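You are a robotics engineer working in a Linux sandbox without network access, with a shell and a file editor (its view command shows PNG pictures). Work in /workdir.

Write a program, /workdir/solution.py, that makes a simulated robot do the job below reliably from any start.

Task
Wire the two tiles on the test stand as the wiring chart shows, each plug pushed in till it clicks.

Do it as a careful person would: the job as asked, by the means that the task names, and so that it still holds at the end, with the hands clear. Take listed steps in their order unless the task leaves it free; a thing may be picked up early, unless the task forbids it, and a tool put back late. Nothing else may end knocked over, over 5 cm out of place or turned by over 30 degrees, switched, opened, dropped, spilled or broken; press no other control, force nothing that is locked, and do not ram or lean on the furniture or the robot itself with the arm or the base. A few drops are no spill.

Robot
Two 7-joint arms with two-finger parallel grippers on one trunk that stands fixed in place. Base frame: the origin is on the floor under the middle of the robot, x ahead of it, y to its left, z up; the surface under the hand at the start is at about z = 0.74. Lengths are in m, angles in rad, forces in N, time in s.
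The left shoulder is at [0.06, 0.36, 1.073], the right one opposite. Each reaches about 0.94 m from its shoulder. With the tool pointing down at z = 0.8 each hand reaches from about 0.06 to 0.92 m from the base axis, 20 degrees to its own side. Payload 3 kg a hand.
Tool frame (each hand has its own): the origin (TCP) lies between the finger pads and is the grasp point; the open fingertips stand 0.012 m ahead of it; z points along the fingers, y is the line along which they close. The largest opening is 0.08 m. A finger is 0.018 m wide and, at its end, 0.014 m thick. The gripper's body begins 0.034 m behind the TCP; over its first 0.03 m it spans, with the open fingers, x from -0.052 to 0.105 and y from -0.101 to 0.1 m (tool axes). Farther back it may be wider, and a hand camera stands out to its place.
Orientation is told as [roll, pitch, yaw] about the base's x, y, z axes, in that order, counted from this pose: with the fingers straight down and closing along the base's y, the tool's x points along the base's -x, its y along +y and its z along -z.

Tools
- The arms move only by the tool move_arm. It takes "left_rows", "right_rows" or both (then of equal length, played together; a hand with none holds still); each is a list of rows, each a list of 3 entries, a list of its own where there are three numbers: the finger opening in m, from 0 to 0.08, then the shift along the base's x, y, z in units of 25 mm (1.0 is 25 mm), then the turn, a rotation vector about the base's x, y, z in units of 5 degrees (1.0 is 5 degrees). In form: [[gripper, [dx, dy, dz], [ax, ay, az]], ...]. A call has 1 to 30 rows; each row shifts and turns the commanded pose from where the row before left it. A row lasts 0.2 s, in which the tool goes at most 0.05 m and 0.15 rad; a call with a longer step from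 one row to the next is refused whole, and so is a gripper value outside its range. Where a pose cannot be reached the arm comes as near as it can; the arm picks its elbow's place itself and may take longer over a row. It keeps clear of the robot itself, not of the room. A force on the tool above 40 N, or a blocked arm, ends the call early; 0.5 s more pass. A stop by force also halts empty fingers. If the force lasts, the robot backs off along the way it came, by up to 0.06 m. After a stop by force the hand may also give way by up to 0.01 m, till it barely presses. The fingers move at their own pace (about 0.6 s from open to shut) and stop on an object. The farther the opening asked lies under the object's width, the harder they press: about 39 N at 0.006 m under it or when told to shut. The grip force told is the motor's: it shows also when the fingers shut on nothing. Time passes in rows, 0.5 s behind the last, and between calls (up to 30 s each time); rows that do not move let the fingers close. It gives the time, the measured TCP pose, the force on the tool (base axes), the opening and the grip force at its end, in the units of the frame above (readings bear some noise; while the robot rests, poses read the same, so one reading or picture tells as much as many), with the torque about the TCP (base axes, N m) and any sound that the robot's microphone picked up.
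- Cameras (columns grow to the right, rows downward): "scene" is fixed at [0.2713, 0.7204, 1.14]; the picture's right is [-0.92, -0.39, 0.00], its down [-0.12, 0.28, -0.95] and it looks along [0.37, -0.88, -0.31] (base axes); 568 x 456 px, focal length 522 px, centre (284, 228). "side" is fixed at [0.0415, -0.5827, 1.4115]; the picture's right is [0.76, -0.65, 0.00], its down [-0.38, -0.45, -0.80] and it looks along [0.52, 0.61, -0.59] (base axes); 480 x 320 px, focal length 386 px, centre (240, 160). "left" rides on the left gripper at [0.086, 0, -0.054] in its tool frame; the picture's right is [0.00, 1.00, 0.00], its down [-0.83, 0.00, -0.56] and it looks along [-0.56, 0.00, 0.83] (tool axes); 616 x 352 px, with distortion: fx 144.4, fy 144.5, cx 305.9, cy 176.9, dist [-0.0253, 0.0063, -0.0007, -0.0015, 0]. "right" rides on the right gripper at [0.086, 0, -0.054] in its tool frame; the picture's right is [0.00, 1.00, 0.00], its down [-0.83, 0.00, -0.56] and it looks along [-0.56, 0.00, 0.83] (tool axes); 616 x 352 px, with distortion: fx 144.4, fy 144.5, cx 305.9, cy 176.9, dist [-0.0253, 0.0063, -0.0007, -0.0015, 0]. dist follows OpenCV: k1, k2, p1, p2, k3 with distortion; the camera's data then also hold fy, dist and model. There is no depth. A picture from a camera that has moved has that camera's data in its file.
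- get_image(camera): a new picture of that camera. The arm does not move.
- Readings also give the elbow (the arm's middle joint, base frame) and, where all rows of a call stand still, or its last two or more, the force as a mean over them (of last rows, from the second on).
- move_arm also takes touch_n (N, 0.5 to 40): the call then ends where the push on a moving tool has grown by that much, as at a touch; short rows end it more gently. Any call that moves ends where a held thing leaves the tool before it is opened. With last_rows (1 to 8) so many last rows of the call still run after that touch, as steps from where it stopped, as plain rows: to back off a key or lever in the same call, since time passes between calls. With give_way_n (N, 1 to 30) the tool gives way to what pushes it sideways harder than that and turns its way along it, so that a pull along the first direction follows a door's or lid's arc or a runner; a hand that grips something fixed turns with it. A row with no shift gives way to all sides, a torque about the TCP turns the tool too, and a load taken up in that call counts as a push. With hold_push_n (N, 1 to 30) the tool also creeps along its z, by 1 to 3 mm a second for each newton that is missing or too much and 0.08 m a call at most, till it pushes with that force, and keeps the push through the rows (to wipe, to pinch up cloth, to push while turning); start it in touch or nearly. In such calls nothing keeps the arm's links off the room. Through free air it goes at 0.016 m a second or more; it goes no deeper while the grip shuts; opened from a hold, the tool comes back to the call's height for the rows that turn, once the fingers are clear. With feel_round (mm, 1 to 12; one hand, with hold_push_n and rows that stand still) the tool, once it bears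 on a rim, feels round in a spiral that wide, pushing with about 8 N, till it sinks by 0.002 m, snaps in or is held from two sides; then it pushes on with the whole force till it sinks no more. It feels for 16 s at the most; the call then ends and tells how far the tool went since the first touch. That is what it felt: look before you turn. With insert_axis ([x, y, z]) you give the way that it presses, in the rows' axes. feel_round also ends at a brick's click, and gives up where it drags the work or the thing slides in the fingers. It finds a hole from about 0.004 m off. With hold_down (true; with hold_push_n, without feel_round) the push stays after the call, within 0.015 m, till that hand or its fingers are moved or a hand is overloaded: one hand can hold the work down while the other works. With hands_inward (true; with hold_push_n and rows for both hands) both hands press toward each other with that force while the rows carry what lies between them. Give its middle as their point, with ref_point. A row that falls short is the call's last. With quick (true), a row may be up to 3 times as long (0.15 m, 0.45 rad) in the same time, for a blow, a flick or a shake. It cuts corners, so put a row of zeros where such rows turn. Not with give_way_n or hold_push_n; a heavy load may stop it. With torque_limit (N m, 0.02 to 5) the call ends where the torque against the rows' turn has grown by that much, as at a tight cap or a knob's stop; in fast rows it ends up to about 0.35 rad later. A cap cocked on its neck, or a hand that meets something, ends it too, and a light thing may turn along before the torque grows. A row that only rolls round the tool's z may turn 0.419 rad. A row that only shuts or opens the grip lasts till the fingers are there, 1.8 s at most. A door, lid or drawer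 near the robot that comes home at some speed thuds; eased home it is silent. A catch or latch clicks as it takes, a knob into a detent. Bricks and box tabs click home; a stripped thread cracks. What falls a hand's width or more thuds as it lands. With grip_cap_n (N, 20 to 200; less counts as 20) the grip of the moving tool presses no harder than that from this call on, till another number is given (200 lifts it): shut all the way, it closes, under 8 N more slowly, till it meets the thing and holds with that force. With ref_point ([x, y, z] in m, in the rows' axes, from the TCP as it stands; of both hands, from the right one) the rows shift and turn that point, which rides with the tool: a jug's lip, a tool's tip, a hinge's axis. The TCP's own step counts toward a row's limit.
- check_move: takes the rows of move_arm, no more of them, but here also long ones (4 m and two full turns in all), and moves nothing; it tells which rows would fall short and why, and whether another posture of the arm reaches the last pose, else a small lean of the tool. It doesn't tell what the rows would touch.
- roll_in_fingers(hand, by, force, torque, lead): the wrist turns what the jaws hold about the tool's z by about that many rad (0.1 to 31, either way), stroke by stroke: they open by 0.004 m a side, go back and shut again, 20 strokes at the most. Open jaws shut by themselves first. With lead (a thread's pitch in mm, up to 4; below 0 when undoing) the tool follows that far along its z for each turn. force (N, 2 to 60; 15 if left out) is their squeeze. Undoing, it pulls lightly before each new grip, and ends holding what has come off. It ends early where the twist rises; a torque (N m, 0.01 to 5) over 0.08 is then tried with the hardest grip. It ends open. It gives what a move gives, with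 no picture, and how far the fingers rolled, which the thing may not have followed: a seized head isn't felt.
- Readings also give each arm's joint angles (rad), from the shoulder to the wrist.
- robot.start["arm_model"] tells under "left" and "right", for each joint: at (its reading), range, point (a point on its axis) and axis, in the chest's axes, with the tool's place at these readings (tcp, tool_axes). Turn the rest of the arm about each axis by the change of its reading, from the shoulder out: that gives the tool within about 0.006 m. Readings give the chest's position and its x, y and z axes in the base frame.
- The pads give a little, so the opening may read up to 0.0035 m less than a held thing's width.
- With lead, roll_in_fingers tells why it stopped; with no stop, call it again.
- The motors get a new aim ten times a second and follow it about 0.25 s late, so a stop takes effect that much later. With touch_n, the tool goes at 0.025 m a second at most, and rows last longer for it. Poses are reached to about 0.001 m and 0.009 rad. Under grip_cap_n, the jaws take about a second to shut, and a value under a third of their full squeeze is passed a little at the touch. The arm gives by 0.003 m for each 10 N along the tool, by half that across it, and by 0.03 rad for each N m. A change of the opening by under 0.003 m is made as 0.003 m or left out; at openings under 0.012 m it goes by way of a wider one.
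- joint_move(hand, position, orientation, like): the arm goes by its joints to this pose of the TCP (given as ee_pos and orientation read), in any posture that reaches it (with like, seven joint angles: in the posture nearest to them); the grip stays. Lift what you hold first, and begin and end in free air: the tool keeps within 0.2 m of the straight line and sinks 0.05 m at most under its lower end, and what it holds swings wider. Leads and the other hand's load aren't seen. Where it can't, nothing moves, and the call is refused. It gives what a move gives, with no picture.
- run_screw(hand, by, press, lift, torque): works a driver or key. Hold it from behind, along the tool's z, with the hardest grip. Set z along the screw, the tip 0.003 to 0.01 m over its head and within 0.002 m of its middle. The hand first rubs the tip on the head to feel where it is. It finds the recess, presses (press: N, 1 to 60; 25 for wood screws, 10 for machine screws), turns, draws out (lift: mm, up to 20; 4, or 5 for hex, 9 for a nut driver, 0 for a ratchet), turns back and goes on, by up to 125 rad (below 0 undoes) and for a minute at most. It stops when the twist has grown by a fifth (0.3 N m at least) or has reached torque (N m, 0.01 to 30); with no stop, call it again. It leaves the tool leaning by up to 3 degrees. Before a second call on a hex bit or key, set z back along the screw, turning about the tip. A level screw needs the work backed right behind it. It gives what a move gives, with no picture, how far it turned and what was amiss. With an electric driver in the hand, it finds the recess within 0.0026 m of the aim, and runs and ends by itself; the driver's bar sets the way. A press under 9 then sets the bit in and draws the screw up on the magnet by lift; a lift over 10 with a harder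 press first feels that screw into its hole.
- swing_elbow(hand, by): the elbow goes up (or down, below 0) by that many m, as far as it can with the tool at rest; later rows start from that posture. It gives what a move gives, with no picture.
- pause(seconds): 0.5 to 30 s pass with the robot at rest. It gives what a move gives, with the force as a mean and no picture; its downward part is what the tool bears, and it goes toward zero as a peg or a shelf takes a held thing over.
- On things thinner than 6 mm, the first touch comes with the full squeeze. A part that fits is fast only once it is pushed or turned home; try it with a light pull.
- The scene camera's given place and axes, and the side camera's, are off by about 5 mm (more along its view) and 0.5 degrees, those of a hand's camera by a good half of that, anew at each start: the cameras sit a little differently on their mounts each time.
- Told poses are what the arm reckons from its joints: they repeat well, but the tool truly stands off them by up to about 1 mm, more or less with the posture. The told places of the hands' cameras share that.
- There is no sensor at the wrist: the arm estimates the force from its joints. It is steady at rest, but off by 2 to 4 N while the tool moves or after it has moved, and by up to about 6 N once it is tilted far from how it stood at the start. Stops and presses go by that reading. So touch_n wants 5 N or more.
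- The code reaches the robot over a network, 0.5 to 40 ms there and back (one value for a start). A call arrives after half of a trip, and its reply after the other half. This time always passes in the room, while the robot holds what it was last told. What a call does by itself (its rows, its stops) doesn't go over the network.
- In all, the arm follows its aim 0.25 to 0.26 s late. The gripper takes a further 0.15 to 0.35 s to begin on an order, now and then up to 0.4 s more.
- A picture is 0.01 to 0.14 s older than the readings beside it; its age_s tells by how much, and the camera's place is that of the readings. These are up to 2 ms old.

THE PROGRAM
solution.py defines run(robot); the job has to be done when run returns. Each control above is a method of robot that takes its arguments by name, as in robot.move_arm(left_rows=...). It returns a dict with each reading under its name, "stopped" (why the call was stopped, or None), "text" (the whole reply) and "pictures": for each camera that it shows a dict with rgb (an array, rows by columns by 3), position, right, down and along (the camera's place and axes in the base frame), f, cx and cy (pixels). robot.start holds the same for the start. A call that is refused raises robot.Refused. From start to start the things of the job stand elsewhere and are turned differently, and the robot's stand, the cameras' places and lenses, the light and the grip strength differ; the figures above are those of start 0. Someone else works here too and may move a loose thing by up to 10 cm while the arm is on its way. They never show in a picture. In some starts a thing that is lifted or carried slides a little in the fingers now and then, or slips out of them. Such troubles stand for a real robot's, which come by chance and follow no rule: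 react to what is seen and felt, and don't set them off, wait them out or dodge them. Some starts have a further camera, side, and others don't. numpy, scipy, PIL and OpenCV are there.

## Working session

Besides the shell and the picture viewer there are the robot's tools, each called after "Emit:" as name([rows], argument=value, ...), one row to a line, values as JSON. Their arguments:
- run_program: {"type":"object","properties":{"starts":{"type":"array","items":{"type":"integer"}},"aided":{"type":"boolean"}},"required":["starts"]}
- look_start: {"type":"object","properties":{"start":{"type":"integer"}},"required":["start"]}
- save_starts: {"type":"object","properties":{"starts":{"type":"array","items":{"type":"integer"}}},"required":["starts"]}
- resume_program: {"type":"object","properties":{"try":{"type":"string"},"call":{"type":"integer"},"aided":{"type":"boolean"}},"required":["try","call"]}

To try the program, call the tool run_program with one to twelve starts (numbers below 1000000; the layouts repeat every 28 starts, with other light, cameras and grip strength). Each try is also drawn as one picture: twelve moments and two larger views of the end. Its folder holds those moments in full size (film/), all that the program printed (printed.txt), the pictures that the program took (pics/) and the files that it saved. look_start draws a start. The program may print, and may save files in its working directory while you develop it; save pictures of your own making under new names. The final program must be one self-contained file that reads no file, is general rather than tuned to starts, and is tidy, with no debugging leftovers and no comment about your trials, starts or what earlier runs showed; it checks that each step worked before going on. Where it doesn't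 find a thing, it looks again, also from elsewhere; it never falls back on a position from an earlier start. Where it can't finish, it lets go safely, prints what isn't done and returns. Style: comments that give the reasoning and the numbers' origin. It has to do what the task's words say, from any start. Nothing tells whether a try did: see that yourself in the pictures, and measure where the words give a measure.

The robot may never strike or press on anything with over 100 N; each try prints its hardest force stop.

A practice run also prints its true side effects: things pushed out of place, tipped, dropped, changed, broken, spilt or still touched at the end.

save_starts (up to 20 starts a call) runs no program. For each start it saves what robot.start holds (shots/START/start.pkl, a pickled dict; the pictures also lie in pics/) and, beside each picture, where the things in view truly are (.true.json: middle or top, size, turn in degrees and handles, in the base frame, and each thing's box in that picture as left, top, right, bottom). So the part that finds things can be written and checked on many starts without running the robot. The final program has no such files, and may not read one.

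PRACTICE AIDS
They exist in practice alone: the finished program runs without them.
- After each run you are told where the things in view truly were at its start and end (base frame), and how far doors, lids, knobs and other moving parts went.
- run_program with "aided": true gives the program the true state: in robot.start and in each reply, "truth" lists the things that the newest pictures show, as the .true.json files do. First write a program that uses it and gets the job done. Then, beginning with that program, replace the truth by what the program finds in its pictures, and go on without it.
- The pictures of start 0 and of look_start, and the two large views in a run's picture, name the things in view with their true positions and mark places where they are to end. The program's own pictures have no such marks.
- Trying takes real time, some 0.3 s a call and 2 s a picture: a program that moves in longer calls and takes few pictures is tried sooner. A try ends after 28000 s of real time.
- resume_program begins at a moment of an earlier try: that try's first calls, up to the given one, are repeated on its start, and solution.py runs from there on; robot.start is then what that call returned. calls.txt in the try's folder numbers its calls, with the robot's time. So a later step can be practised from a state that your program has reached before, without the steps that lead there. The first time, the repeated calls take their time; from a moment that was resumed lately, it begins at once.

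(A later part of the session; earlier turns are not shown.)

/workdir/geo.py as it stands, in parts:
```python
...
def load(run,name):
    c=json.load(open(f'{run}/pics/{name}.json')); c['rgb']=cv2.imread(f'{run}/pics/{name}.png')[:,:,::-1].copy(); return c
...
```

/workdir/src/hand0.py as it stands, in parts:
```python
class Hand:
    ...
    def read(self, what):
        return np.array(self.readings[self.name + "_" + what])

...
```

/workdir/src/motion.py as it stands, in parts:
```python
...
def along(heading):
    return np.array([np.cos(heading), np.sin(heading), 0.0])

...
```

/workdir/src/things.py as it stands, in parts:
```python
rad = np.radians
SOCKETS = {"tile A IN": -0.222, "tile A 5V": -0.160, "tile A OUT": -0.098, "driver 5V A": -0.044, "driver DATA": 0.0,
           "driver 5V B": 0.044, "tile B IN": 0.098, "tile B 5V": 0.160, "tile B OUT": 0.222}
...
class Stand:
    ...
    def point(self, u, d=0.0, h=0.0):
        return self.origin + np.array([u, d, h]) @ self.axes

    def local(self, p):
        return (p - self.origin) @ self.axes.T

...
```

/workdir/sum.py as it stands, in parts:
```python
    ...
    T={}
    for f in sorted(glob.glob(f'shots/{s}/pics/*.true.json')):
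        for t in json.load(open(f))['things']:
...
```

```bash
cd /workdir && cat src/job0.py src/dev.py
```

```text
rad = np.radians
SOCKETS = {"tile A IN": -0.222, "tile A 5V": -0.160, "tile A OUT": -0.098, "driver 5V A": -0.044, "driver DATA": 0.0,
           "driver 5V B": 0.044, "tile B IN": 0.098, "tile B 5V": 0.160, "tile B OUT": 0.222}
CHART = [("yellow", "tile A IN", "driver DATA"), ("yellow", "tile A OUT", "tile B IN"),
         ("red", "tile A 5V", "driver 5V A"), ("red", "driver 5V B", "tile B 5V")]
TABLE = 0.74
TILT = rad(23)
WIDTH = {"yellow": 0.0151, "red": 0.0125}
RIM = {"yellow": 0.0307, "red": 0.0268}

def wrap(a):
    return (a + np.pi) % (2 * np.pi) - np.pi

def grid(*spans):
    axes = [np.linspace(a, b, int(np.ceil((b - a) / 0.012)) + 1) for a, b in spans]
    return np.stack(np.meshgrid(*axes), -1).reshape(-1, 3)

HULL = np.vstack([grid((-0.022, 0.022), (-0.101, 0.101), (-0.046, -0.034)), grid((-0.032, 0.032), (-0.101, 0.101), (-0.11, -0.058)),
                  grid((-0.052, -0.03), (-0.03, 0.03), (-0.08, -0.044)), grid((0.075, 0.11), (-0.02, 0.02), (-0.09, -0.05)),
                  grid((-0.009, 0.009), (-0.03, 0.03), (-0.034, 0.012))])

class Stand:
    def __init__(self, origin, heading):
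        self.origin, self.heading = np.array(origin, float), heading
        self.inward, self.right = along(heading), along(heading - np.pi / 2)
        self.axes = np.array([self.right, -self.inward, UP])

    def point(self, u, d=0.0, h=0.0):
        return self.origin + np.array([u, d, h]) @ self.axes

    def local(self, p):
        return (p - self.origin) @ self.axes.T

class Plug:
    def __init__(self, colour, centre, heading, pitch=0.0):
        self.colour, self.centre, self.heading, self.pitch = colour, np.array(centre, float), wrap(heading), pitch

class Setback(Exception):
    pass

class Job:
    def __init__(self, robot):
        self.robot, self.readings = robot, dict(robot.start)
        self.left, self.right = Hand(robot, self.readings, "left"), Hand(robot, self.readings, "right")
        self.seated, self.stand = {}, None
        self.tag = robot.tag

    def other(self, hand):
        return self.right if hand is self.left else self.left

    def travel(self, hand, *poses):
        if hand.pose[0][2] < TABLE + 0.18:
            hand.shift(UP * (TABLE + 0.19 - hand.pose[0][2]))
        score, q = hand.chain.plan(list(poses) + [poses[-1]])
        try:
            r = hand.jump(poses[0], q)
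        except self.robot.Refused as e:
            self.tag('refused', str(e))
            r = hand.move(poses[0])
        if score < 0 or r['stopped']: self.tag('travel', hand.name, round(score, 2), r['stopped'])

    def park(self, hand):
        pose = (np.array([0.47, 0.33 * hand.side, 1.08]), DOWN)
        if np.linalg.norm(hand.pose[0] - pose[0]) > 0.01:
            self.travel(hand, pose)

    def photo(self, hand, tag):
        hand.still(1)
        self.tag('pic', tag)
        r = self.robot.get_image(camera=hand.name)
        leads = []
        for t in r['truth']:
            if 'stand' in t['name']:
                sy = rad(t['yaw'] + 90); self.stand = Stand(np.array(t['centre']) - along(sy) * 0.042 + [0, 0, 0.001], sy)
            if t['name'].endswith('lead'): leads.append([])
            elif t['name'].endswith('plug') and leads: leads[-1].append(Plug('yellow' if 'data' in t['name'] else 'red', t['centre'], rad(t['yaw'] + 90), rad(t['tilt'] - 90)))
        return leads

    def clearance(self, pose):
        points = self.stand.local(pose[0] + HULL @ pose[1].T)
        boxes = [((-0.25, -0.085, -1), (0.25, 0, 0.06))] + [((SOCKETS[s] - 0.008, 0, -1), (SOCKETS[s] + 0.008, 0.04, 0.007)) for s in self.seated]
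        return min(np.linalg.norm(np.maximum(0, np.maximum(low - points, points - high)), axis=1).min() for low, high in np.array(boxes))

    def overview(self, u):
        hand = self.left if self.stand.point(u)[1] > 0 else self.right
        self.park(self.other(hand))
        self.travel(hand, (self.stand.point(u, 0.125, 0.13), leaning(self.stand.heading, rad(-10))))
        return self.photo(hand, 'over')

    def loc(self, p):
        l = self.stand.local(p.centre); return '(%.3f %.3f %.3f h%.0f p%.0f)' % (l[0], l[1], p.centre[2], np.degrees(wrap(p.heading - self.stand.heading)), np.degrees(p.pitch))

    def route(self, grasp, socket):
        st, u = self.stand, SOCKETS[socket]
        p, R = grasp
        level = leaning(st.heading, TILT)
        here = st.local(p)
        lifted = st.point(here[0], here[1], 0.045)
        stage = st.point(u, 0.05, 0.04)
        path = [(lifted, R), (stage, level)]
        if min(self.clearance(x) for x in between(*path, 0.02, 0.15)) < 0.006:
            path.insert(1, (st.point(here[0], max(here[1], 0.08), 0.045), level))
        return path

    def choose_grasp(self, plug, socket):
        u = SOCKETS[socket]
        hands = [h for h in (self.left, self.right) if h.side * u <= 0]
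        hands.sort(key=lambda h: -h.side * (plug.centre[1] + self.stand.point(u)[1]))
        for slew in (0, 12, -12, 24, -24, 36, -36):
            heading = plug.heading + rad(slew)
            grasp = (plug.centre - 0.003 * along(plug.heading) + 0.0085 * UP, leaning(heading, TILT))
            if self.clearance(grasp) < 0.004:
                continue
            for hand in hands:
                poses = [(grasp[0] + UP * 0.18, grasp[1]), grasp] + self.route(grasp, socket) + [(self.stand.point(u, 0.017, 0.008), leaning(self.stand.heading, TILT))]
                if hand.chain.plan(poses)[0] > -0.05:
                    return hand, poses, slew
        raise Setback('no grasp')

    def connect(self, plug, socket):
        hand, poses, slew = self.choose_grasp(plug, socket)
        self.tag('pick', socket, hand.name, self.loc(plug), slew)
        self.park(self.other(hand))
        self.travel(hand, *poses)
        p, R = poses[1]
        hand.opening = 0.028
        hand.move((p + UP * 0.125, R)); self.photo(hand, 'above')
        hand.move((p + UP * 0.05, R)); seen = sum(self.photo(hand, 'near'), [])
        now = min(seen, key=lambda x: np.linalg.norm(x.centre - plug.centre))
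        if np.linalg.norm(now.centre - plug.centre) > 0.003: raise Setback('moved ' + self.loc(now))
        r = hand.move((p, R), touch_n=12)
        if r['stopped']: self.tag('down', r['stopped'][:90], (hand.pose[0] - p) * 1e3, hand.read('force'))
        hand.opening = 0; hand.still(1); above = hand.pose[0][2] - plug.centre[2]
        if abs(hand.read('width') - WIDTH[plug.colour]) > 0.0005: self.tag('width', hand.read('width'))
        def held(tag):
            seen = sum(self.photo(hand, tag), []); P, R = hand.pose
            now = min(seen, key=lambda x: np.linalg.norm(x.centre - P)); hd = np.arctan2(-R[1, 0], -R[0, 0])
            e = (now.centre - P) @ np.array([along(hd), along(hd + np.pi / 2), UP]).T - [0.003, 0, -above]
            if np.abs(e).max() > 0.0016 or abs(now.pitch) > rad(2.5): self.tag('slid', tag, e * 1e3, np.degrees(now.pitch), hand.read('width'))
            return e
        r = hand.move(poses[2], step=0.02); held('lifted')
        if hand.read('width') < 0.008: raise Setback('lost at lift ' + str(r['stopped']))
        r = hand.move(*poses[3:-1], step=0.02)
        self.tag('carry', r['stopped'], hand.read('force'))
        if hand.read('width') < 0.008: raise Setback('lost in carry')
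        st, u, holder = self.stand, SOCKETS[socket], self.other(hand)
        spot, lean = st.point(u - holder.side * 0.22, -0.013, 0.076), st.heading - holder.side * rad(60)
        spot = st.point(np.clip(st.local(spot)[0], -0.225, 0.225), -0.013, 0.076)
        Rh = leaning(lean, rad(30))
        self.travel(holder, (spot + UP * 0.1 - along(lean) * 0.04, Rh), (spot, Rh))
        holder.opening = 0
        holder.move((spot + UP * 0.005, Rh)); holder.still(1); h0 = holder.read('force'); hs = ''
        for k in range(7):
            miss = 24 - (holder.read('force') - h0)[2]
            if miss < 4: break
            r = holder.play([(-UP * min(0.005, miss * 0.00028), np.zeros(3))]); hs += ' %.1f:%.0f' % ((holder.pose[0] - spot)[2] * 1e3, (holder.read('force') - h0)[2])
        self.tag('hold', hs, r['stopped'])
        e = held('stage'); level = leaning(st.heading, TILT)
        try:
            aim = st.point(u, RIM[plug.colour] + 0.004 + e[0] * (abs(e[0]) > 0.0016), above - e[2] * (abs(e[2]) > 0.0016))
            hand.move((aim + UP * 0.015 - st.inward * 0.004, level), (aim, level), step=0.015); hand.move((aim, level)); held('front')
            f0 = hand.read('force'); out = ''; snap = False
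            for k in range(16):
                r = hand.play([(st.inward * (0.005 if k < 2 else 0.002), np.zeros(3))]); f = -(hand.read('force') - f0) @ st.inward; d = st.local(hand.pose[0])[1]
                out += ' %.0f:%.0f' % (d * 1e3, f)
                snap = 'heard' in r
                if snap or r['stopped'] or f > 36 or (f > 16 and d - e[0] > RIM[plug.colour] - 0.0015): break
            self.tag('push', snap, r.get('heard'), r['stopped'], out if not snap else out[-12:], holder.read('force') - h0)
            if not r['stopped']: hand.play([(-st.inward * max(0, f - 4) * 0.00036, np.zeros(3))])
            self.seated[socket] = plug.colour
            hand.opening = 0.026; hand.still(1)
            hand.shift(UP * 0.06 - st.inward * 0.015)
        finally:
            holder.shift(UP * 0.09)

    def work(self):
        self.park(self.right)
        self.travel(self.left, (np.array([0.5, 0.05, 0.98]), leaning(0, rad(10)))); self.photo(self.left, 'survey')
        for hand in (self.left, self.right):
            self.park(self.other(hand)); st = self.stand; s = -hand.side
            views = [(st.point(s * u, d, h), leaning(st.heading + rad(y) * s, rad(t))) for u, d, h, y, t in ((0.12, 0.08, 0.13, 0, 10), (0.1, 0.06, 0.08, 0, 0), (0.06, 0.10, 0.06, -25, 23), (0.06, 0.05, 0.02, 0, 23), (0.16, 0.05, 0.02, 0, 23), (0.16, 0.10, 0.06, 25, 23))]
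            self.travel(hand, *views)
            for v in views:
                hand.move(v, rest=1); self.photo(hand, 'cal')
        for colour, a, b in CHART:
            try:
                mid = (SOCKETS[a] + SOCKETS[b]) / 2
                loose = lambda l: [p for p in l if p.centre[2] < 0.795 or self.stand.local(p.centre)[1] > 0.025]
                U = lambda p: self.stand.local(p.centre)[0]
                u0 = mid * (1.8 if colour == 'red' else 0.7)
                for attempt in range(3):
                    leads = [l for l in self.overview(u0) if l and l[0].colour == colour and len(loose(l)) == 2]
                    lead = sorted(min(leads, key=lambda l: U(l[0]) + U(l[1])), key=U)
                    def cost(i, s):
                        gap = self.stand.point(SOCKETS[s], 0.04) - (lead[1 - i].centre - along(lead[1 - i].heading) * 0.025)
                        side = (U(lead[1 - i]) - SOCKETS[s]) * (1 if i == 0 else -1)
                        return max(0, np.linalg.norm(gap) - 0.17) + 1.5 * max(0, 0.07 - side) + 0.04 * ((i == 0) != (s == a)) + 0.05 * abs(U(lead[i]) - SOCKETS[s])
                    i, s = min([(i, s) for i in (0, 1) for s in (a, b)], key=lambda x: cost(*x))
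                    self.tag('lead', colour, self.loc(lead[0]), self.loc(lead[1]), i, s, round(cost(i, s), 3))
                    try:
                        self.connect(lead[i], s); break
                    except Setback as e:
                        self.tag('SETBACK', str(e))
                        if 'no grasp' in str(e):
                            i, s = 1 - i, (b if s == a else a); self.connect(lead[i], s); break
                        for h in (self.left, self.right): h.opening = 0.028; h.still(1)
                for attempt in range(3):
                    leads = [l for l in self.overview((U(lead[1 - i]) + SOCKETS[s]) / 2) if l and l[0].colour == colour and len(l) == 2 and len(loose(l)) == 1]
                    l = min(leads, key=lambda l: min(np.linalg.norm(p.centre - self.stand.point(SOCKETS[s])) for p in l))
                    try:
                        self.connect(loose(l)[0], b if s == a else a); break
                    except Setback as e:
                        self.tag('SETBACK', str(e), self.loc(loose(l)[0]))
                        if 'no grasp' in str(e): break
                        for h in (self.left, self.right): h.opening = 0.028; h.still(1)
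            except (Setback, ValueError) as e:
                self.tag('GAVE UP', a, repr(e))
        self.overview(-0.1); self.overview(0.1)
        self.park(self.right); self.park(self.left)

def run(robot):
    Job(robot).work()

class Spy:
    """dev only: logs every call"""
    def __init__(s, r): s._r = r; s.start = r.start; s.Refused = r.Refused; s.log = [('start', {}, r.start)]; s.truth = r.start.get('truth')
    def __getattr__(s, n):
        def f(**k):
            out = getattr(s._r, n)(**k); s.log.append((n, k, out))
            if 'truth' in out: s.truth = out['truth']
            return out
        return f
    def tag(s, *a): s.log.append(('tag', a, None))
_run = run
def run(robot):
    np.set_printoptions(precision=4, suppress=True, linewidth=220)
    spy = Spy(robot)
    try: _run(spy)
    finally: pickle.dump(spy.log, open('log.pkl', 'wb'))
```

```bash
cd /workdir && cat src/things.py src/vision.py
```

```text
rad = np.radians
SOCKETS = {"tile A IN": -0.222, "tile A 5V": -0.160, "tile A OUT": -0.098, "driver 5V A": -0.044, "driver DATA": 0.0,
           "driver 5V B": 0.044, "tile B IN": 0.098, "tile B 5V": 0.160, "tile B OUT": 0.222}
CHART = [("yellow", "tile A IN", "driver DATA"), ("yellow", "tile A OUT", "tile B IN"),
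         ("red", "tile A 5V", "driver 5V A"), ("red", "driver 5V B", "tile B 5V")]
TABLE = 0.74
TILT = rad(23)
WIDTH = {"yellow": 0.0151, "red": 0.0125}
RIM = {"yellow": 0.0307, "red": 0.0268}

def wrap(a):
    return (a + np.pi) % (2 * np.pi) - np.pi

def grid(*spans):
    axes = [np.linspace(a, b, int(np.ceil((b - a) / 0.012)) + 1) for a, b in spans]
    return np.stack(np.meshgrid(*axes), -1).reshape(-1, 3)

HULL = np.vstack([grid((-0.022, 0.022), (-0.101, 0.101), (-0.046, -0.034)), grid((-0.032, 0.032), (-0.101, 0.101), (-0.11, -0.058)),
                  grid((-0.052, -0.03), (-0.03, 0.03), (-0.08, -0.044)), grid((0.075, 0.11), (-0.02, 0.02), (-0.09, -0.05)),
                  grid((-0.009, 0.009), (-0.03, 0.03), (-0.034, 0.012))])

class Stand:
    def __init__(self, origin, heading):
        self.origin, self.heading = np.array(origin, float), heading
        self.inward, self.right = along(heading), along(heading - np.pi / 2)
        self.axes = np.array([self.right, -self.inward, UP])

    def point(self, u, d=0.0, h=0.0):
        return self.origin + np.array([u, d, h]) @ self.axes

    def local(self, p):
        return (p - self.origin) @ self.axes.T

class Plug:
    def __init__(self, colour, centre, heading, pitch=0.0):
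        self.colour, self.centre, self.heading, self.pitch = colour, np.array(centre, float), wrap(heading), pitch
        self.axes = turn(UP * heading) @ turn([0, -pitch, 0])


from scipy.ndimage import map_coordinates
from scipy.optimize import least_squares

COLOURS = ("yellow", "red")
SOCKET_COLOUR = {name: "red" if "5V" in name else "yellow" for name in SOCKETS}
SOCKET_HEIGHT = 0.062


class Lens:
    def __init__(self, picture, tool):
        axes = Rotation.from_matrix([picture["right"], picture["down"], picture["along"]]).as_matrix()
        self.place, self.axes = (np.array(picture["position"]) - tool[0]) @ tool[1], axes @ tool[1]
        self.error = np.zeros(6)
        self.focal = np.array([picture["f"], picture.get("fy", picture["f"])])
        self.middle = np.array([picture["cx"], picture["cy"]])
        self.dist = np.array(picture.get("dist", np.zeros(5)), float)


class View:
    def __init__(self, rgb, lens, tool):
        self.lens, self.tool = lens, tool
        r, g, b = np.log(rgb.astype(np.float32) + 4).transpose(2, 0, 1)
        self.maps = {"red": np.clip((r - g - 0.25) / 0.45, 0, 1),
                     "yellow": np.clip((np.minimum(r, g) - b - 0.3) / 0.45, 0, 1) * np.clip((0.65 - r + g) / 0.2, 0, 1)}

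    def camera(self):
        (p, R), lens = self.tool, self.lens
        return p + R @ (lens.place + lens.error[:3]), turn(lens.error[3:]) @ lens.axes @ R.T

    def project(self, points):
        place, axes = self.camera()
        seen = (points - place) @ axes.T
        flat = seen[..., :2] / np.maximum(seen[..., 2:], 1e-4)
        x, y = np.moveaxis(np.clip(flat, -3, 3), -1, 0)
        k1, k2, p1, p2, k3 = self.lens.dist
        r = x * x + y * y
        scale = 1 + r * (k1 + r * (k2 + r * k3))
        bent = np.stack([x * scale + 2 * p1 * x * y + p2 * (r + 2 * x * x), y * scale + p1 * (r + 2 * y * y) + 2 * p2 * x * y], -1)
        return np.where(np.abs(flat) < 3, bent * self.lens.focal + self.lens.middle, -99)

    def rays(self, pixels):
        flat = cv2.undistortPoints(((pixels - self.lens.middle) / self.lens.focal)[:, None], np.eye(3), self.lens.dist)[:, 0]
        rays = np.c_[flat, np.ones(len(flat))] @ self.camera()[1]
        return rays / np.linalg.norm(rays, axis=1)[:, None]

    def sample(self, colour, points):
        return map_coordinates(self.maps[colour], np.moveaxis(self.project(points), -1, 0)[::-1], order=1)

    def shows(self, points, border=8):
        pixels = self.project(points)
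        return ((pixels > border) & (pixels < np.array(self.maps["red"].shape[::-1]) - border)).all(-1)


def lattice(origin, a, b, span_a, span_b, step):
    A, B = np.meshgrid(np.arange(*span_a, step), np.arange(*span_b, step))
    return origin + A[..., None] * a + B[..., None] * b


def search_stand(view):
    step = 0.002
    points = lattice(UP * (TABLE + SOCKET_HEIGHT), along(0), along(np.pi / 2), (0.35, 1.1), (-0.65, 0.65), step)
    spots = {}
    for colour in COLOURS:
        image = view.sample(colour, points)
        spots[colour] = np.tanh(2.5 * (cv2.GaussianBlur(image, (0, 0), 0.006 / step) - cv2.GaussianBlur(image, (0, 0), 0.03 / step)))
    best = (0, None)
    for heading in rad(np.arange(-30, 31)):
        right = along(heading - np.pi / 2)
        score = sum(np.roll(spots[SOCKET_COLOUR[name]], -np.round(u * right[1::-1] / step).astype(int), (0, 1)) for name, u in SOCKETS.items())
        if score.max() > best[0]:
            best = (score.max(), Stand(points.reshape(-1, 3)[score.argmax()], heading))
    return best


def socket_pattern(colour):
    x, y = np.abs(np.meshgrid(*[(np.arange(64) - 31.5) * 0.5] * 2))
    if colour == "red":
        shape = (np.hypot(x, y) < 12) & (np.hypot(x, y) > 3)
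    else:
        shape = (np.maximum(x, y) < 12) & ((x > 6.5) | (y > 4.5))
    return cv2.GaussianBlur(shape.astype(np.float32), (0, 0), 1.5)


def sight_sockets(view, stand, names):
    sightings, step, slack = [], 0.0005, 28
    for name in names:
        middle, colour = stand.point(SOCKETS[name]), SOCKET_COLOUR[name]
        if not view.shows(middle, 15):
            continue
        span = (-(31.5 + slack) * step, (32 + slack) * step)
        match = cv2.matchTemplate(view.sample(colour, lattice(middle, stand.right, UP, span, span, step)), socket_pattern(colour), cv2.TM_CCOEFF_NORMED)
        y, x = np.unravel_index(match.argmax(), match.shape)
        if match[y, x] > 0.85 and 0 < x < 2 * slack and 0 < y < 2 * slack:
            fine = [0.5 * (a - c) / (a - 2 * b + c - 1e-9) for a, b, c in (match[y, x - 1:x + 2], match[y - 1:y + 2, x])]
            sightings.append((view, name, view.project(middle + step * ((x + fine[0] - slack) * stand.right + (y + fine[1] - slack) * UP))))
    return sightings


def fit_stand(stand, sightings, doubt, lens=None):
    by_view = {}
    for view, name, pixel in sightings:
        by_view.setdefault(view, []).append([SOCKETS[name], *pixel])

    def moved(x):
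        return Stand(stand.origin + x[:3], stand.heading + x[3])

    def misses(x):
        if lens:
            lens.error = x[4:]
        guess = moved(x)
        return np.vstack([view.project(guess.origin + np.array(rows)[:, :1] * guess.right) - np.array(rows)[:, 1:] for view, rows in by_view.items()])

    spread = np.r_[doubt, doubt, min(doubt, 0.003), doubt * 4, [0.003] * 3 + [0.006] * 3 if lens else []]
    x = least_squares(lambda x: np.r_[misses(x).ravel() / 0.4, x / spread], np.zeros(len(spread)), x_scale=spread, loss="soft_l1").x
    return moved(x), np.median(np.linalg.norm(misses(x), axis=1))


def prism(length, width, height=None):
    if height:
        return np.diag([length, width, height]) / 2
    side = width * np.tan(np.pi / 8) / 2
    return np.array([[length / 2, 0, 0]] + [[0, side * np.cos(a), side * np.sin(a)] for a in np.arange(4) * np.pi / 4])


SOLIDS = {"yellow": [(0, prism(0.028, 0.016, 0.014)), (-0.019, prism(0.010, 0.0065)), (-0.029, prism(0.010, 0.004))],
          "red": [(0, prism(0.028, 0.0135)), (-0.019, prism(0.010, 0.0065)), (-0.029, prism(0.010, 0.004))]}
TIP = {"yellow": 0.026, "red": 0.024}


def miss_distance(rays, offset, edges):
    triple = np.abs(rays @ np.cross(edges[:, None], np.vstack([offset, edges])).reshape(-1, 3).T).reshape(len(rays), len(edges), -1)
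    sine = np.sqrt(np.maximum((edges ** 2).sum(1) - (rays @ edges.T) ** 2, 1e-12))
    return ((2 * triple[..., 0] - triple.sum(-1)) / sine).max(1)


def fit_plug(plug, views, spread, soft=(2.5, 0.8)):
    """spread: along, across, up, heading, pitch"""
    windows = []
    for view in views:
        if not view.shows(plug.centre):
            continue
        corners = view.project(plug.centre + grid((-0.04, 0.028), (-0.018, 0.018), (-0.014, 0.014)) @ plug.axes.T)
        mask = np.zeros(view.maps["red"].shape, np.uint8)
        cv2.fillConvexPoly(mask, cv2.convexHull(corners.round().astype(np.int32)), 1)
        place, axes = view.camera()
        rays = view.rays(np.c_[columns, rows].astype(float))
        offset = plug.centre - place
        pixel = (offset @ axes[2]) / view.lens.focal[0]
        windows.append((place, rays, pixel, view.maps[plug.colour][rows, columns]))
    if not windows:
        return plug, 0.0, np.inf
    level = turn(UP * plug.heading)

    def moved(x):
        return Plug(plug.colour, plug.centre + level @ x[:3], plug.heading + x[3], plug.pitch + x[4])

    def depth(x, solids):
        guess = moved(x)
        axes = guess.axes
        return np.concatenate([np.min([miss_distance(rays, guess.centre + axes[:, 0] * at - place, edges @ axes.T) for at, edges in solids], 0) / pixel
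                               for place, rays, pixel, _ in windows])

    seen, spread = np.concatenate([w[3] for w in windows]), np.array(spread)
    x, free = np.zeros(5), spread > 0

    def misses(y, width):
        x[free] = y * spread[free]
        miss = 0.5 - 0.5 * np.tanh(depth(x, SOLIDS[plug.colour]) / width) - seen
        return np.r_[miss / np.sqrt(1 + (miss / 0.7) ** 2), 0.5 * y]

    y = np.zeros(free.sum())
    for width in soft:
        y = least_squares(misses, y, args=(width,), ftol=1e-3, max_nfev=15).x
    cost = (misses(y, width) ** 2).sum() - (seen ** 2 / (1 + (seen / 0.7) ** 2)).sum()
    body = depth(x, SOLIDS[plug.colour][:1]) < -0.5
    return moved(x), seen[body].mean() if body.any() else 0.0, cost / max(body.sum(), 1)


def spot_plugs(view, stand, colour):
    step = 0.002
    points = lattice(stand.point(0, 0, 0.007 - SOCKET_HEIGHT), stand.right, -stand.inward, (-0.56, 0.56), (-0.1, 0.4), step)
    u, d, _ = np.moveaxis(stand.local(points), -1, 0)
    place = stand.local(view.camera()[0])
    crossing = u + (place[0] - u) * np.clip(d / (d - place[1]), 0, 1)
    hidden = (d < 0.002) & (np.minimum(np.abs(u), np.abs(crossing)) < 0.25)
    image = view.sample(colour, points) * ~hidden
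    offsets = lattice(np.zeros(3), stand.right, -stand.inward, (-0.036, 0.037), (-0.036, 0.037), step)
    headings, scores = rad(np.arange(0, 360, 15)), []
    for heading in headings:
        a, b = offsets @ along(heading), np.abs(offsets @ along(heading + np.pi / 2))
        zones = [(1.0, (np.abs(a) < 0.012) & (b < 0.0055)), (-0.5, (np.abs(a) < 0.012) & (b > 0.012) & (b < 0.018)),
                 (-0.3, (a > 0.02) & (a < 0.028) & (b < 0.005)), (0.3, (a < -0.017) & (a > -0.034) & (b < 0.003))]
        scores.append(cv2.filter2D(image, -1, sum(weight * zone / zone.sum() for weight, zone in zones)))
    best, plugs = np.max(scores, 0), []
    while best.max() > 0.6 and len(plugs) < 10:
        row, column = np.unravel_index(best.argmax(), best.shape)
        plugs.append((Plug(colour, points[row, column], headings[np.argmax([s[row, column] for s in scores])]), best.max()))
        a = (points - points[row, column]) @ along(plugs[-1][0].heading)
        b = (points - points[row, column]) @ along(plugs[-1][0].heading + np.pi / 2)
        best[(np.abs(a) < 0.026) & (np.abs(b) < 0.012)] = 0
    return plugs


CORD = 0.30
STRIDE = 0.005


class Cords:
    """The cords of one colour in a view, as they appear on the table."""

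    def __init__(self, view, colour):
        self.view, self.corner, self.step = view, view.camera()[0][:2] - (0.35, 0.6), 0.0015
        points = lattice(np.r_[self.corner, TABLE + 0.002], along(0), along(np.pi / 2), (0, 0.8), (0, 1.2), self.step)
        own, other = (cv2.GaussianBlur(view.sample(c, points), (0, 0), 1) for c in sorted(COLOURS, key=lambda c: c != colour))
        self.doubt = np.minimum(np.clip(1 - own / 0.6, 0, 1), np.clip(1 - other, 0.5, 1))
        self.doubt[~view.shows(points, 2)] = 0.4

    def tail(self, plug):
        place = self.view.camera()[0]
        a, b = (place + (p - place) * (place[2] - TABLE - 0.002) / (place[2] - p[2]) for p in (plug.centre - plug.axes[:, 0] * s for s in (0.014, 0.024)))
        return complex(*b[:2]), np.angle(complex(*(b - a)[:2]))

    def follow(self, plug):
        start, heading = self.tail(plug)
        places, headings, costs, stages = np.array([start]), np.array([heading]), np.zeros(1), []
        bends = rad(np.array([-34, -22, -13, -6, 0, 6, 13, 22, 34]))
        for _ in range(int(CORD * 1.25 / STRIDE)):
            parents = np.repeat(np.arange(len(places)), len(bends))
            headings = (headings[:, None] + bends).ravel()
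            places = places[parents] + STRIDE * np.exp(1j * headings)
            cells = np.array([places.imag - self.corner[1], places.real - self.corner[0]]) / self.step
            costs = (costs[:, None] + 0.5 * (bends / bends[-2]) ** 2).ravel() + map_coordinates(self.doubt, cells, order=1, cval=1)
            order = np.argsort(costs)
            keys = np.array([cells[0] // 2, cells[1] // 2, headings % (2 * np.pi) // 0.25])[:, order].T @ [1e6, 1e2, 1]
            keep = order[np.sort(np.unique(keys, return_index=True)[1])[:250]]
            places, headings, costs = places[keep], headings[keep], costs[keep]
            stages.append((places, headings, costs, parents[keep]))
        return stages

    def join(self, stages, plug, slack):
        end, heading = self.tail(plug)
        best = (np.inf, 0, 0)
        for k, (places, headings, costs, _) in enumerate(stages):
            total = costs + np.abs(places - end) / 0.002 + (wrap(headings - heading - np.pi) / 0.4) ** 2 + (((k + 1) * STRIDE - CORD) / slack) ** 2
            best = min(best, (total.min(), k, total.argmin()))
        cost, k, i = best
        path = []
        for places, _, _, parents in stages[k::-1]:
            path.append([places[i].real, places[i].imag, TABLE + 0.002])
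            i = parents[i]
        return cost, np.array(path[::-1])
```

```bash
cd /workdir && cat ev.py ev2.py ev4.py tags.py calls.py mont.py; ls runs/013_start4 runs/013_start4/pics | head -40; ls v
```

```text
import time,glob,sys
for f in('motion','things','vision'): exec(open(f'/workdir/src/{f}.py').read())
np.set_printoptions(precision=1,suppress=True,linewidth=200)
def pose(r,h): return np.array(r[h+'_ee_pos']),Rotation.from_euler('xyz',r[h+'_orientation']).as_matrix()@DOWN
def views(run):
    L=pickle.load(open(run+'/log.pkl','rb')); st=L[0][2]; last=st; out=[]; tag=None; pick=None
    lens={h:Lens(st['pictures'][h],pose(st,h)) for h in('left','right')}
    for n,k,r in L[1:]:
        if n=='tag':
            if k[0]=='pic': tag=k[1]
            if k[0]=='pick': pick=k
        elif n=='get_image':
            h=k['camera']; v=View(r['pictures'][h]['rgb'],lens[h],pose(last,h)); v.tag,v.hand,v.rgb,v.pick,v.i=tag,h,r['pictures'][h]['rgb'],pick,len(out); v.leads=[]; v.stand=None; v.tipped=0
            for t in r.get('truth',[]):
                if 'stand' in t['name']: sy=rad(t['yaw']+90); v.stand=Stand(np.array(t['centre'])-along(sy)*0.042+[0,0,0.001],sy); v.tipped=t['tilt']
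                if t['name'].endswith('lead'): v.leads.append([])
                elif t['name'].endswith('plug') and v.leads:
                    y='data' in t['name']; p=Plug('yellow' if y else 'red',t['centre'],rad(t['yaw']+90),rad(t['tilt']-90)); p.centre=p.centre-p.axes[:,0]*0.001*y; v.leads[-1].append(p)
            v.plugs=sum(v.leads,[]); out.append(v)
        elif 'left_ee_pos' in r: last=r
    return out,lens
def calibrated(run,verbose=False):
    V,lens=views(run); sc,st=search_stand(V[0]); T=V[0].stand; res={}
    if verbose: print(run,'search',round(sc,1),(st.origin-T.origin)*1e3,np.degrees(st.heading-T.heading).round(1))
    for h in('left','right'):
        C=[v for v in V if v.tag=='cal' and v.hand==h]
        for it in range(2):
            S=sum([sight_sockets(v,st,SOCKETS) for v in C],[]); st,e=fit_stand(st,S,0.02,lens[h])
        res[h]=st
        if verbose: print('   ',h,len(S),round(e,2),T.local(st.origin)*1e3,np.degrees(st.heading-T.heading).round(2),lens[h].error*1e3)
    return V,res
def err(p,t):
    e=(p.centre-t.centre)@turn(UP*t.heading)*1e3
    return np.r_[e,np.degrees(wrap(p.heading-t.heading)),np.degrees(p.pitch-t.pitch)]
RUNS=sorted(glob.glob('/workdir/runs/01[23]_*'))
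def crop(v,plugs,c,w=40,sc=4,extra=None):
    u,r=v.project(c).round().astype(int); im=cv2.copyMakeBorder(v.rgb[:,:,::-1],w*2,w*2,w*2,w*2,0)[max(0,r+w):r+3*w,max(0,u+w):u+3*w]
    im=cv2.resize(np.clip(im*1.4,0,255).astype(np.uint8),(2*w*sc,2*w*sc),interpolation=cv2.INTER_CUBIC)
    for p,col in plugs:
        for at,edges in SOLIDS[p.colour]:
            sg=np.array(np.meshgrid(*[[-1,1]]*len(edges))).reshape(len(edges),-1).T
            P=p.centre+p.axes[:,0]*at+sg@edges@p.axes.T
            q=((v.project(P)-[u-w,r-w]+0.5)*sc-0.5).round().astype(np.int32); cv2.polylines(im,[cv2.convexHull(q)],True,col,1)
    cv2.putText(im,f'{v.tag} {v.i} {extra or ""}',(2,10),0,0.4,(255,255,255),1)
    return im
def sheet(ims,cols,name='/workdir/v/m.png'):
    H=max(i.shape[0] for i in ims);W=max(i.shape[1] for i in ims);M=np.zeros((-(-len(ims)//cols)*H,cols*W,3),np.uint8)
    for k,i in enumerate(ims): M[k//cols*H:k//cols*H+i.shape[0],k%cols*W:k%cols*W+i.shape[1]]=i
    cv2.imwrite(name,M)
exec(open('/workdir/ev.py').read().split("if __name__")[0])
E=[];miss=[];fp=[];sc=[]
for r in RUNS:
    V,S=calibrated(r); st=S['left']; s0=search_stand(V[0]); print(round(s0[0],1),np.degrees(s0[1].heading-st.heading).round(1),end='; ')
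    for v in V:
        if v.tag!='over' or v.tipped: continue
        t0=time.time()
        for c in COLOURS:
            found=[]
            for p,s in spot_plugs(v,st,c):
                f=fit_plug(p,[v],(0.01,0.01,0.0005,0.5,0.03)); found.append((f[0],s,f[1],f[2]))
            T=[t for t in v.plugs if t.colour==c and t.centre[2]<0.795]
            used=set()
            for t in T:
                d=[np.linalg.norm((f[0].centre-t.centre)[:2]) for f in found]; l=st.local(t.centre); rel=v.camera()[0]-t.centre
                if d and min(d)<0.015:
                    k=int(np.argmin(d)); used.add(k); e=err(found[k][0],t); E.append(np.r_[e,found[k][1:3],abs(rel[1]),t.centre[2]])
                    if abs(e[3])>12 or np.abs(e[:2]).max()>5: print('\nBAD',r[-10:],v.i,c,l*1e3,e,np.round(found[k][1:],2),round(rel[1],2),end='')
                else: miss.append((r[-10:],v.i,c,l*1e3,round(rel[1],2)))
            for k,f in enumerate(found):
                if k not in used: fp.append((r[-10:],v.i,c,st.local(f[0].centre)*1e3,f[0].centre[1],np.round(f[1:3],2)))
print(); print('time',time.time()-t0)
E=np.array(E); np.set_printoptions(precision=2)
for q in(1,10,50,90,99): print(q,np.percentile(E[E[:,7]<0.3],q,0))
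print(len(E),'miss',len(miss)); 
for m in miss:
    if abs(m[-1])<0.4: print(*m)
print('fp',len(fp))
for f in fp:
    if f[4]<0.36: print(*f)
exec(open('/workdir/ev.py').read())
import os
def cache(r):
    f='/workdir/v/'+os.path.basename(r)+'.cal'
    V,lens=views(r)
    if not os.path.exists(f):
        V,S=calibrated(r); pickle.dump(({h:(s.origin,s.heading) for h,s in S.items()},{v.hand:v.lens.error for v in V}),open(f,'wb'))
    S,E=pickle.load(open(f,'rb'))
    for v in V: v.lens.error=E[v.hand]
    return V,{h:Stand(*s) for h,s in S.items()}
if __name__=='__main__':
  R=[]
  for r in RUNS:
    V,S=cache(r); st=S['left']
    for v in V:
        if v.tag!='over' or v.tipped: continue
        for c in COLOURS:
            C=Cords(v,c); Ls=[l for l in v.leads if len(l)==2 and l[0].colour==c and abs(l[0].centre[1]+l[1].centre[1]-2*v.camera()[0][1])<0.6]
            for l in Ls:
                seat=[p.centre[2]>0.795 for p in l]
                if all(seat): continue
                a,b=l if seat[0] else l[::-1]
                sg=C.follow(a); cost,path=C.join(sg,b,0.04)
                oth=min([C.join(sg,p,0.04)[0] for p in v.plugs if p.colour==c and p not in l and p.centre[2]<0.795]+[99])
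                R.append((any(seat),cost,len(path)*STRIDE,oth,oth-cost))
                if oth-cost<8 or cost>25: print(r[-10:],v.i,c,any(seat),np.array(R[-1][1:]),st.local(a.centre)*1e3,st.local(b.centre)*1e3)
  R=np.array(R,float); np.set_printoptions(precision=3)
  for s in(0,1):
    for q in(0,10,50,90,100): print(s,q,np.percentile(R[R[:,0]==s][:,1:],q,0))
import sys,pickle,numpy as np
np.set_printoptions(precision=1,suppress=True,linewidth=220)
skip=set(sys.argv[1].split(','))
for run in sys.argv[2:]:
    print('=====',run)
    try: L=pickle.load(open(run+'/log.pkl','rb'))
    except Exception as e: print(e); continue
    for n,k,r in L:
        if n=='tag' and k[0] not in skip:
            if k[0]=='carry' and k[1] is None and np.linalg.norm(k[2])<6: continue
            if k[0]=='push' and k[1] and 'ok' in skip: continue
            print(' ',*k)
import sys,pickle,numpy as np
np.set_printoptions(precision=3,suppress=True,linewidth=220)
L=pickle.load(open(sys.argv[1]+'/log.pkl','rb')); a,b=int(sys.argv[2]),int(sys.argv[3]); i=0
for n,k,r in L[1:]:
    if n=='tag':
        if a<=i<=b and k[0]!='pic': print('   #',*[str(x)[:60] for x in k])
        continue
    i+=1
    if not a<=i<=b: continue
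    if n=='get_image':
        st=[(t['centre'],t['yaw'],t['tilt']) for t in r.get('truth',[]) if 'stand' in t['name']]; print(i,'pic',k['camera'],st); continue
    h=k.get('hand') or ('left' if 'left_rows' in k else 'right')
    if h+'_ee_pos' in r: print(i,n[:5],h[0],np.array(r[h+'_ee_pos']),np.array(r[h+'_force']).round(0),r[h+'_width'],r.get('heard',''),(r['stopped'] or '')[:80])
import sys,cv2,numpy as np,os
# mont.py out cols scale crop(x0,y0,x1,y1 or -) files...
out,cols,sc,crop=sys.argv[1],int(sys.argv[2]),float(sys.argv[3]),sys.argv[4]
ims=[]
for f in sys.argv[5:]:
    i=cv2.imread(f)
    if crop!='-':
        x0,y0,x1,y1=map(int,crop.split(',')); i=i[y0:y1,x0:x1]
    i=cv2.resize(i,None,fx=sc,fy=sc,interpolation=cv2.INTER_CUBIC if sc>1 else cv2.INTER_AREA)
    p=f.split('/')
    cv2.putText(i,(p[1] if len(p)>2 else '')+' '+p[-1][:-4],(3,12),0,0.42,(255,0,255),1); ims.append(i)
H=max(i.shape[0] for i in ims);W=max(i.shape[1] for i in ims)
rows=-(-len(ims)//cols);M=np.zeros((rows*H,cols*W,3),np.uint8)
for k,i in enumerate(ims): M[k//cols*H:k//cols*H+i.shape[0],k%cols*W:k%cols*W+i.shape[1]]=i
cv2.imwrite(out,M)
runs/013_start4:
calls.txt
film
film.png
log.pkl
pics
printed.txt
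solution.py

runs/013_start4/pics:
000_left.json
000_left.png
000_right.json
000_right.png
000_scene.json
000_scene.png
000_side.json
000_side.png
004_left.json
004_left.png
009_left.json
009_left.png
012_left.json
012_left.png
016_left.json
016_left.png
019_left.json
019_left.png
023_left.json
023_left.png
026_left.json
026_left.png
033_right.json
033_right.png
037_right.json
037_right.png
040_right.json
040_right.png
044_right.json
044_right.png
012_start0.cal
012_start1.cal
013_start2.cal
013_start3.cal
013_start4.cal
013_start5.cal
013_start6.cal
013_start7.cal
013_start8.cal
013_start9.cal
m.png
scene0.png
scene12.png
scene18.png
scene24.png
scene6.png
z.png
```

View /workdir/start0/pics/000_scene.png

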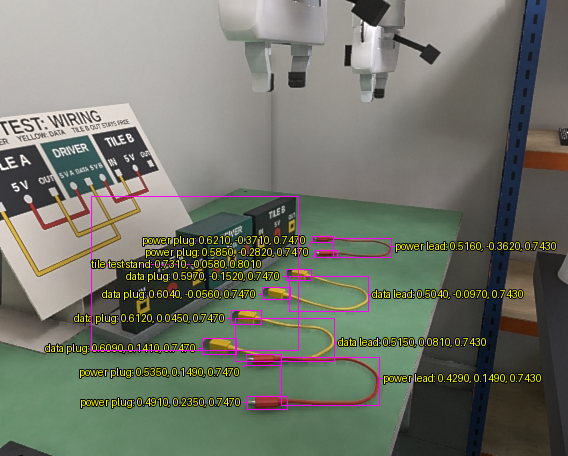

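```bash
cd /workdir && cat > lay.py <<'EOF'
exec(open('/workdir/ev.py').read())
import json
M=np.full((7*190,4*400,3),255,np.uint8)
for s in range(28):
    T={}
    for f in glob.glob(f'shots/{s}/pics/*.true.json'):
        J=json.load(open(f))
        J=J if isinstance(J,list) else J.get('things',J)
        for t in J: T[(t['name'],tuple(t['centre']))]=t
    stn=[t for t in T.values() if 'stand' in t['name']][0]
    sy=rad(stn['yaw']+90); st=Stand(np.array(stn['centre'])-along(sy)*0.042+[0,0,0.001],sy)
    o=np.array([s%4*400+200,s//4*190+35])
    px=lambda p:tuple((o+st.local(np.array(p))[:2]*380).round().astype(int).tolist())
    cv2.rectangle(M,px(st.point(-0.25,-0.085)),px(st.point(0.25,0)),(90,90,90),-1)
    for n,u in SOCKETS.items(): cv2.circle(M,px(st.point(u,0)),3,(0,0,255) if '5V' in n else (0,200,220),-1)
    for t in T.values():
        c=(0,0,255) if 'power' in t['name'] else (0,170,200)
        if t['name'].endswith('plug'):
            h=along(rad(t['yaw']+90)); p=np.array(t['centre']); cv2.line(M,px(p-h*0.014),px(p+h*0.02),c,5); cv2.line(M,px(p),px(p-h*0.13),c,1)
        elif t['name'].endswith('lead'): cv2.circle(M,px(t['centre']),2,c,-1)
    for y in (0.36,-0.36): cv2.line(M,px([0.06,y,0]),px([0.5,y,0]),(200,200,200),1)
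    cv2.putText(M,f'{s} x{st.origin[0]:.2f} y{st.origin[1]:.2f} {np.degrees(sy):.0f}',tuple((o+[-195,-20]).tolist()),0,0.4,(255,0,0),1)
cv2.imwrite('v/m.png',M)
EOF
python3 lay.py
```

```text
Traceback (most recent call last):
  File "/workdir/lay.py", line 10, in <module>
    stn=[t for t in T.values() if 'stand' in t['name']][0]
        ~~~~~~~~~~~~~~~~~~~~~~~~~~~~~~~~~~~~~~~~~~~~~~~^^^
IndexError: list index out of range
```

View /workdir/v/m.png

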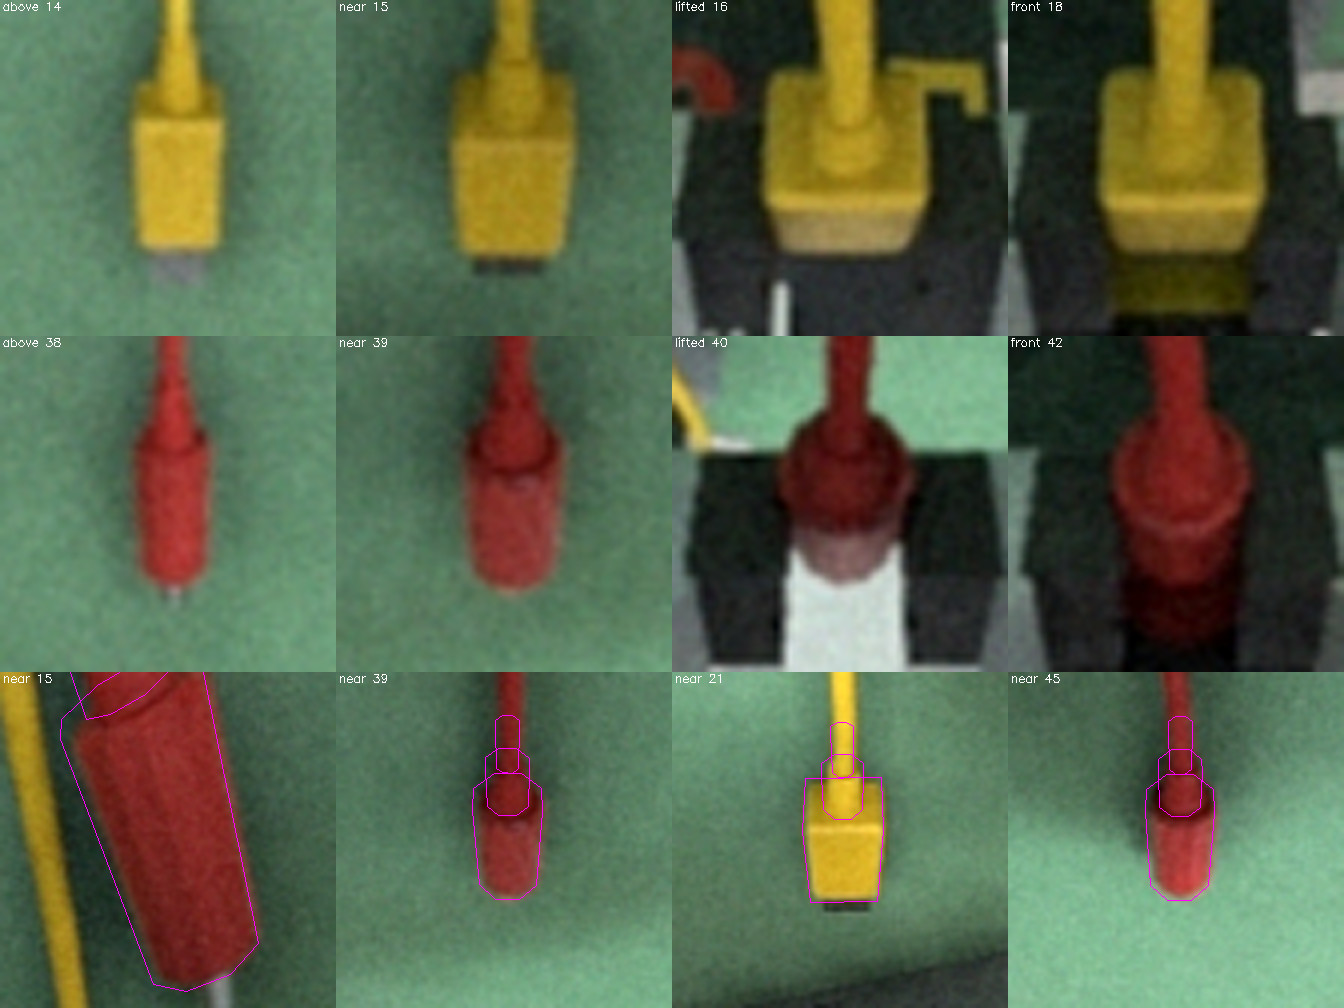

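```bash
cd /workdir && find shots/0 -type f | head -20; head -c 900 $(find shots/0 -name '*.true.json' | head -1); cat base.py
```

```text
shots/0/start.pkl
shots/0/pics/000_scene.png
shots/0/pics/000_left.json
shots/0/pics/000_left.png
shots/0/pics/000_side.true.json
shots/0/pics/000_scene.json
shots/0/pics/000_scene.true.json
shots/0/pics/000_right.true.json
shots/0/pics/000_right.png
shots/0/pics/000_left.true.json
shots/0/pics/000_side.json
shots/0/pics/000_right.json
shots/0/pics/000_side.png
{"time_s": 0.0, "things": [{"name": "power lead", "centre": [0.429, 0.149, 0.743], "corners": [[0.515, 0.139, 0.747], [0.472, 0.225, 0.747], [0.377, 0.164, 0.742], [0.41, 0.099, 0.742]], "top_z": 0.747, "box": [158, 162, 207, 196]}, {"name": "power plug", "centre": [0.491, 0.235, 0.747], "size": [0.014, 0.014, 0.048], "yaw": -63.0, "tilt": 90, "foot_top_z": [0.74, 0.754], "box": [176, 153, 185, 163]}, {"name": "power plug", "centre": [0.535, 0.149, 0.747], "size": [0.014, 0.014, 0.048], "yaw": -63.0, "tilt": 90, "foot_top_z": [0.74, 0.754], "box": [205, 160, 214, 170]}, {"name": "data lead", "centre": [0.515, 0.081, 0.743], "corners": [[0.588, 0.045, 0.747], [0.585, 0.141, 0.747], [0.473, 0.106, 0.742], [0.48, 0.034, 0.742]], "top_z": 0.747, "box": [200, 160, 248, 196]}, {"name": "data plug", "centre": [0.609, 0.141, 0.747], "size": [0.016, 0.014, 0.051], "yaw": -88.0, "tilt": 90, "foot_import numpy as np, cv2, pickle, os, time
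from scipy.spatial.transform import Rotation as Rot
R0=np.diag([-1.,1,-1])
def rpy(o): return Rot.from_euler('xyz',o).as_matrix()@R0
def ori(yaw,tilt,flip=False):
    R=Rot.from_euler('xyz',[0,-np.radians(tilt),np.radians(yaw)]).as_matrix()@R0
    return R@np.diag([-1.,-1,1]) if flip else R
class B:
    def __init__(s,robot):
        s.r=robot; s.last=robot.start; s.g={h:0.08 for h in('left','right')}; s.log=[]
    def pose(s,h): return np.array(s.last[h+'_ee_pos']),rpy(s.last[h+'_orientation'])
    def note(s,tag,r):
        s.last=r if 'left_ee_pos' in r else s.last
        s.log.append((tag,r)); return r
    def show(s,tag,h):
        r=s.last
        print(tag,r['time_s'],r[h+'_ee_pos'],r[h+'_orientation'],'F',r[h+'_force'],'T',r[h+'_torque'],'w',r[h+'_width'],r[h+'_gripper_force'],r['stopped'],r.get('sound'),list(r.get('pictures',{})))
    def go(s,h,p,R=None,g=None,step=0.04,tag='go',**kw):
        p0,Ra=s.pose(h)
        if R is None:R=Ra
        if g is not None:s.g[h]=g
        d=np.array(p)-p0; w=Rot.from_matrix(R@Ra.T).as_rotvec()
        n=int(max(1,np.ceil(np.linalg.norm(d)/step),np.ceil(np.linalg.norm(w)/0.13)))
        rows=[[s.g[h],(d/n/0.025).tolist(),(np.degrees(w)/n/5).tolist()]]*n
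        for i in range(0,n,30):
            r=s.note(tag,s.r.move_arm(**{h+'_rows':rows[i:i+30]},**kw))
        s.show(tag,h); return r
    def pic(s,c,tag='pic'):
        r=s.r.get_image(camera=c); s.note(tag,r); return r
    def save(s): pickle.dump(s.log,open('log.pkl','wb'))
```

```bash
cd /workdir && sed -i "s/for t in J: T\[/for t in J: T[/; s/if 'stand' in t\['name'\]\]\[0\]/if 'stand' in t['name']]\n    if not stn: print('no stand',s); continue\n    stn=stn[0]/" lay.py && python3 lay.py; ls shots/1/pics shots/5/pics
```

```text
no stand 3
no stand 4
no stand 10
no stand 13
no stand 19
no stand 22
no stand 23
no stand 26
no stand 27
shots/1/pics:
000_left.json
000_left.png
000_left.true.json
000_right.json
000_right.png
000_right.true.json
000_scene.json
000_scene.png
000_scene.true.json
000_side.json
000_side.png
000_side.true.json

shots/5/pics:
000_left.json
000_left.png
000_left.true.json
000_right.json
000_right.png
000_right.true.json
000_scene.json
000_scene.png
000_scene.true.json
000_side.json
000_side.png
000_side.true.json
```

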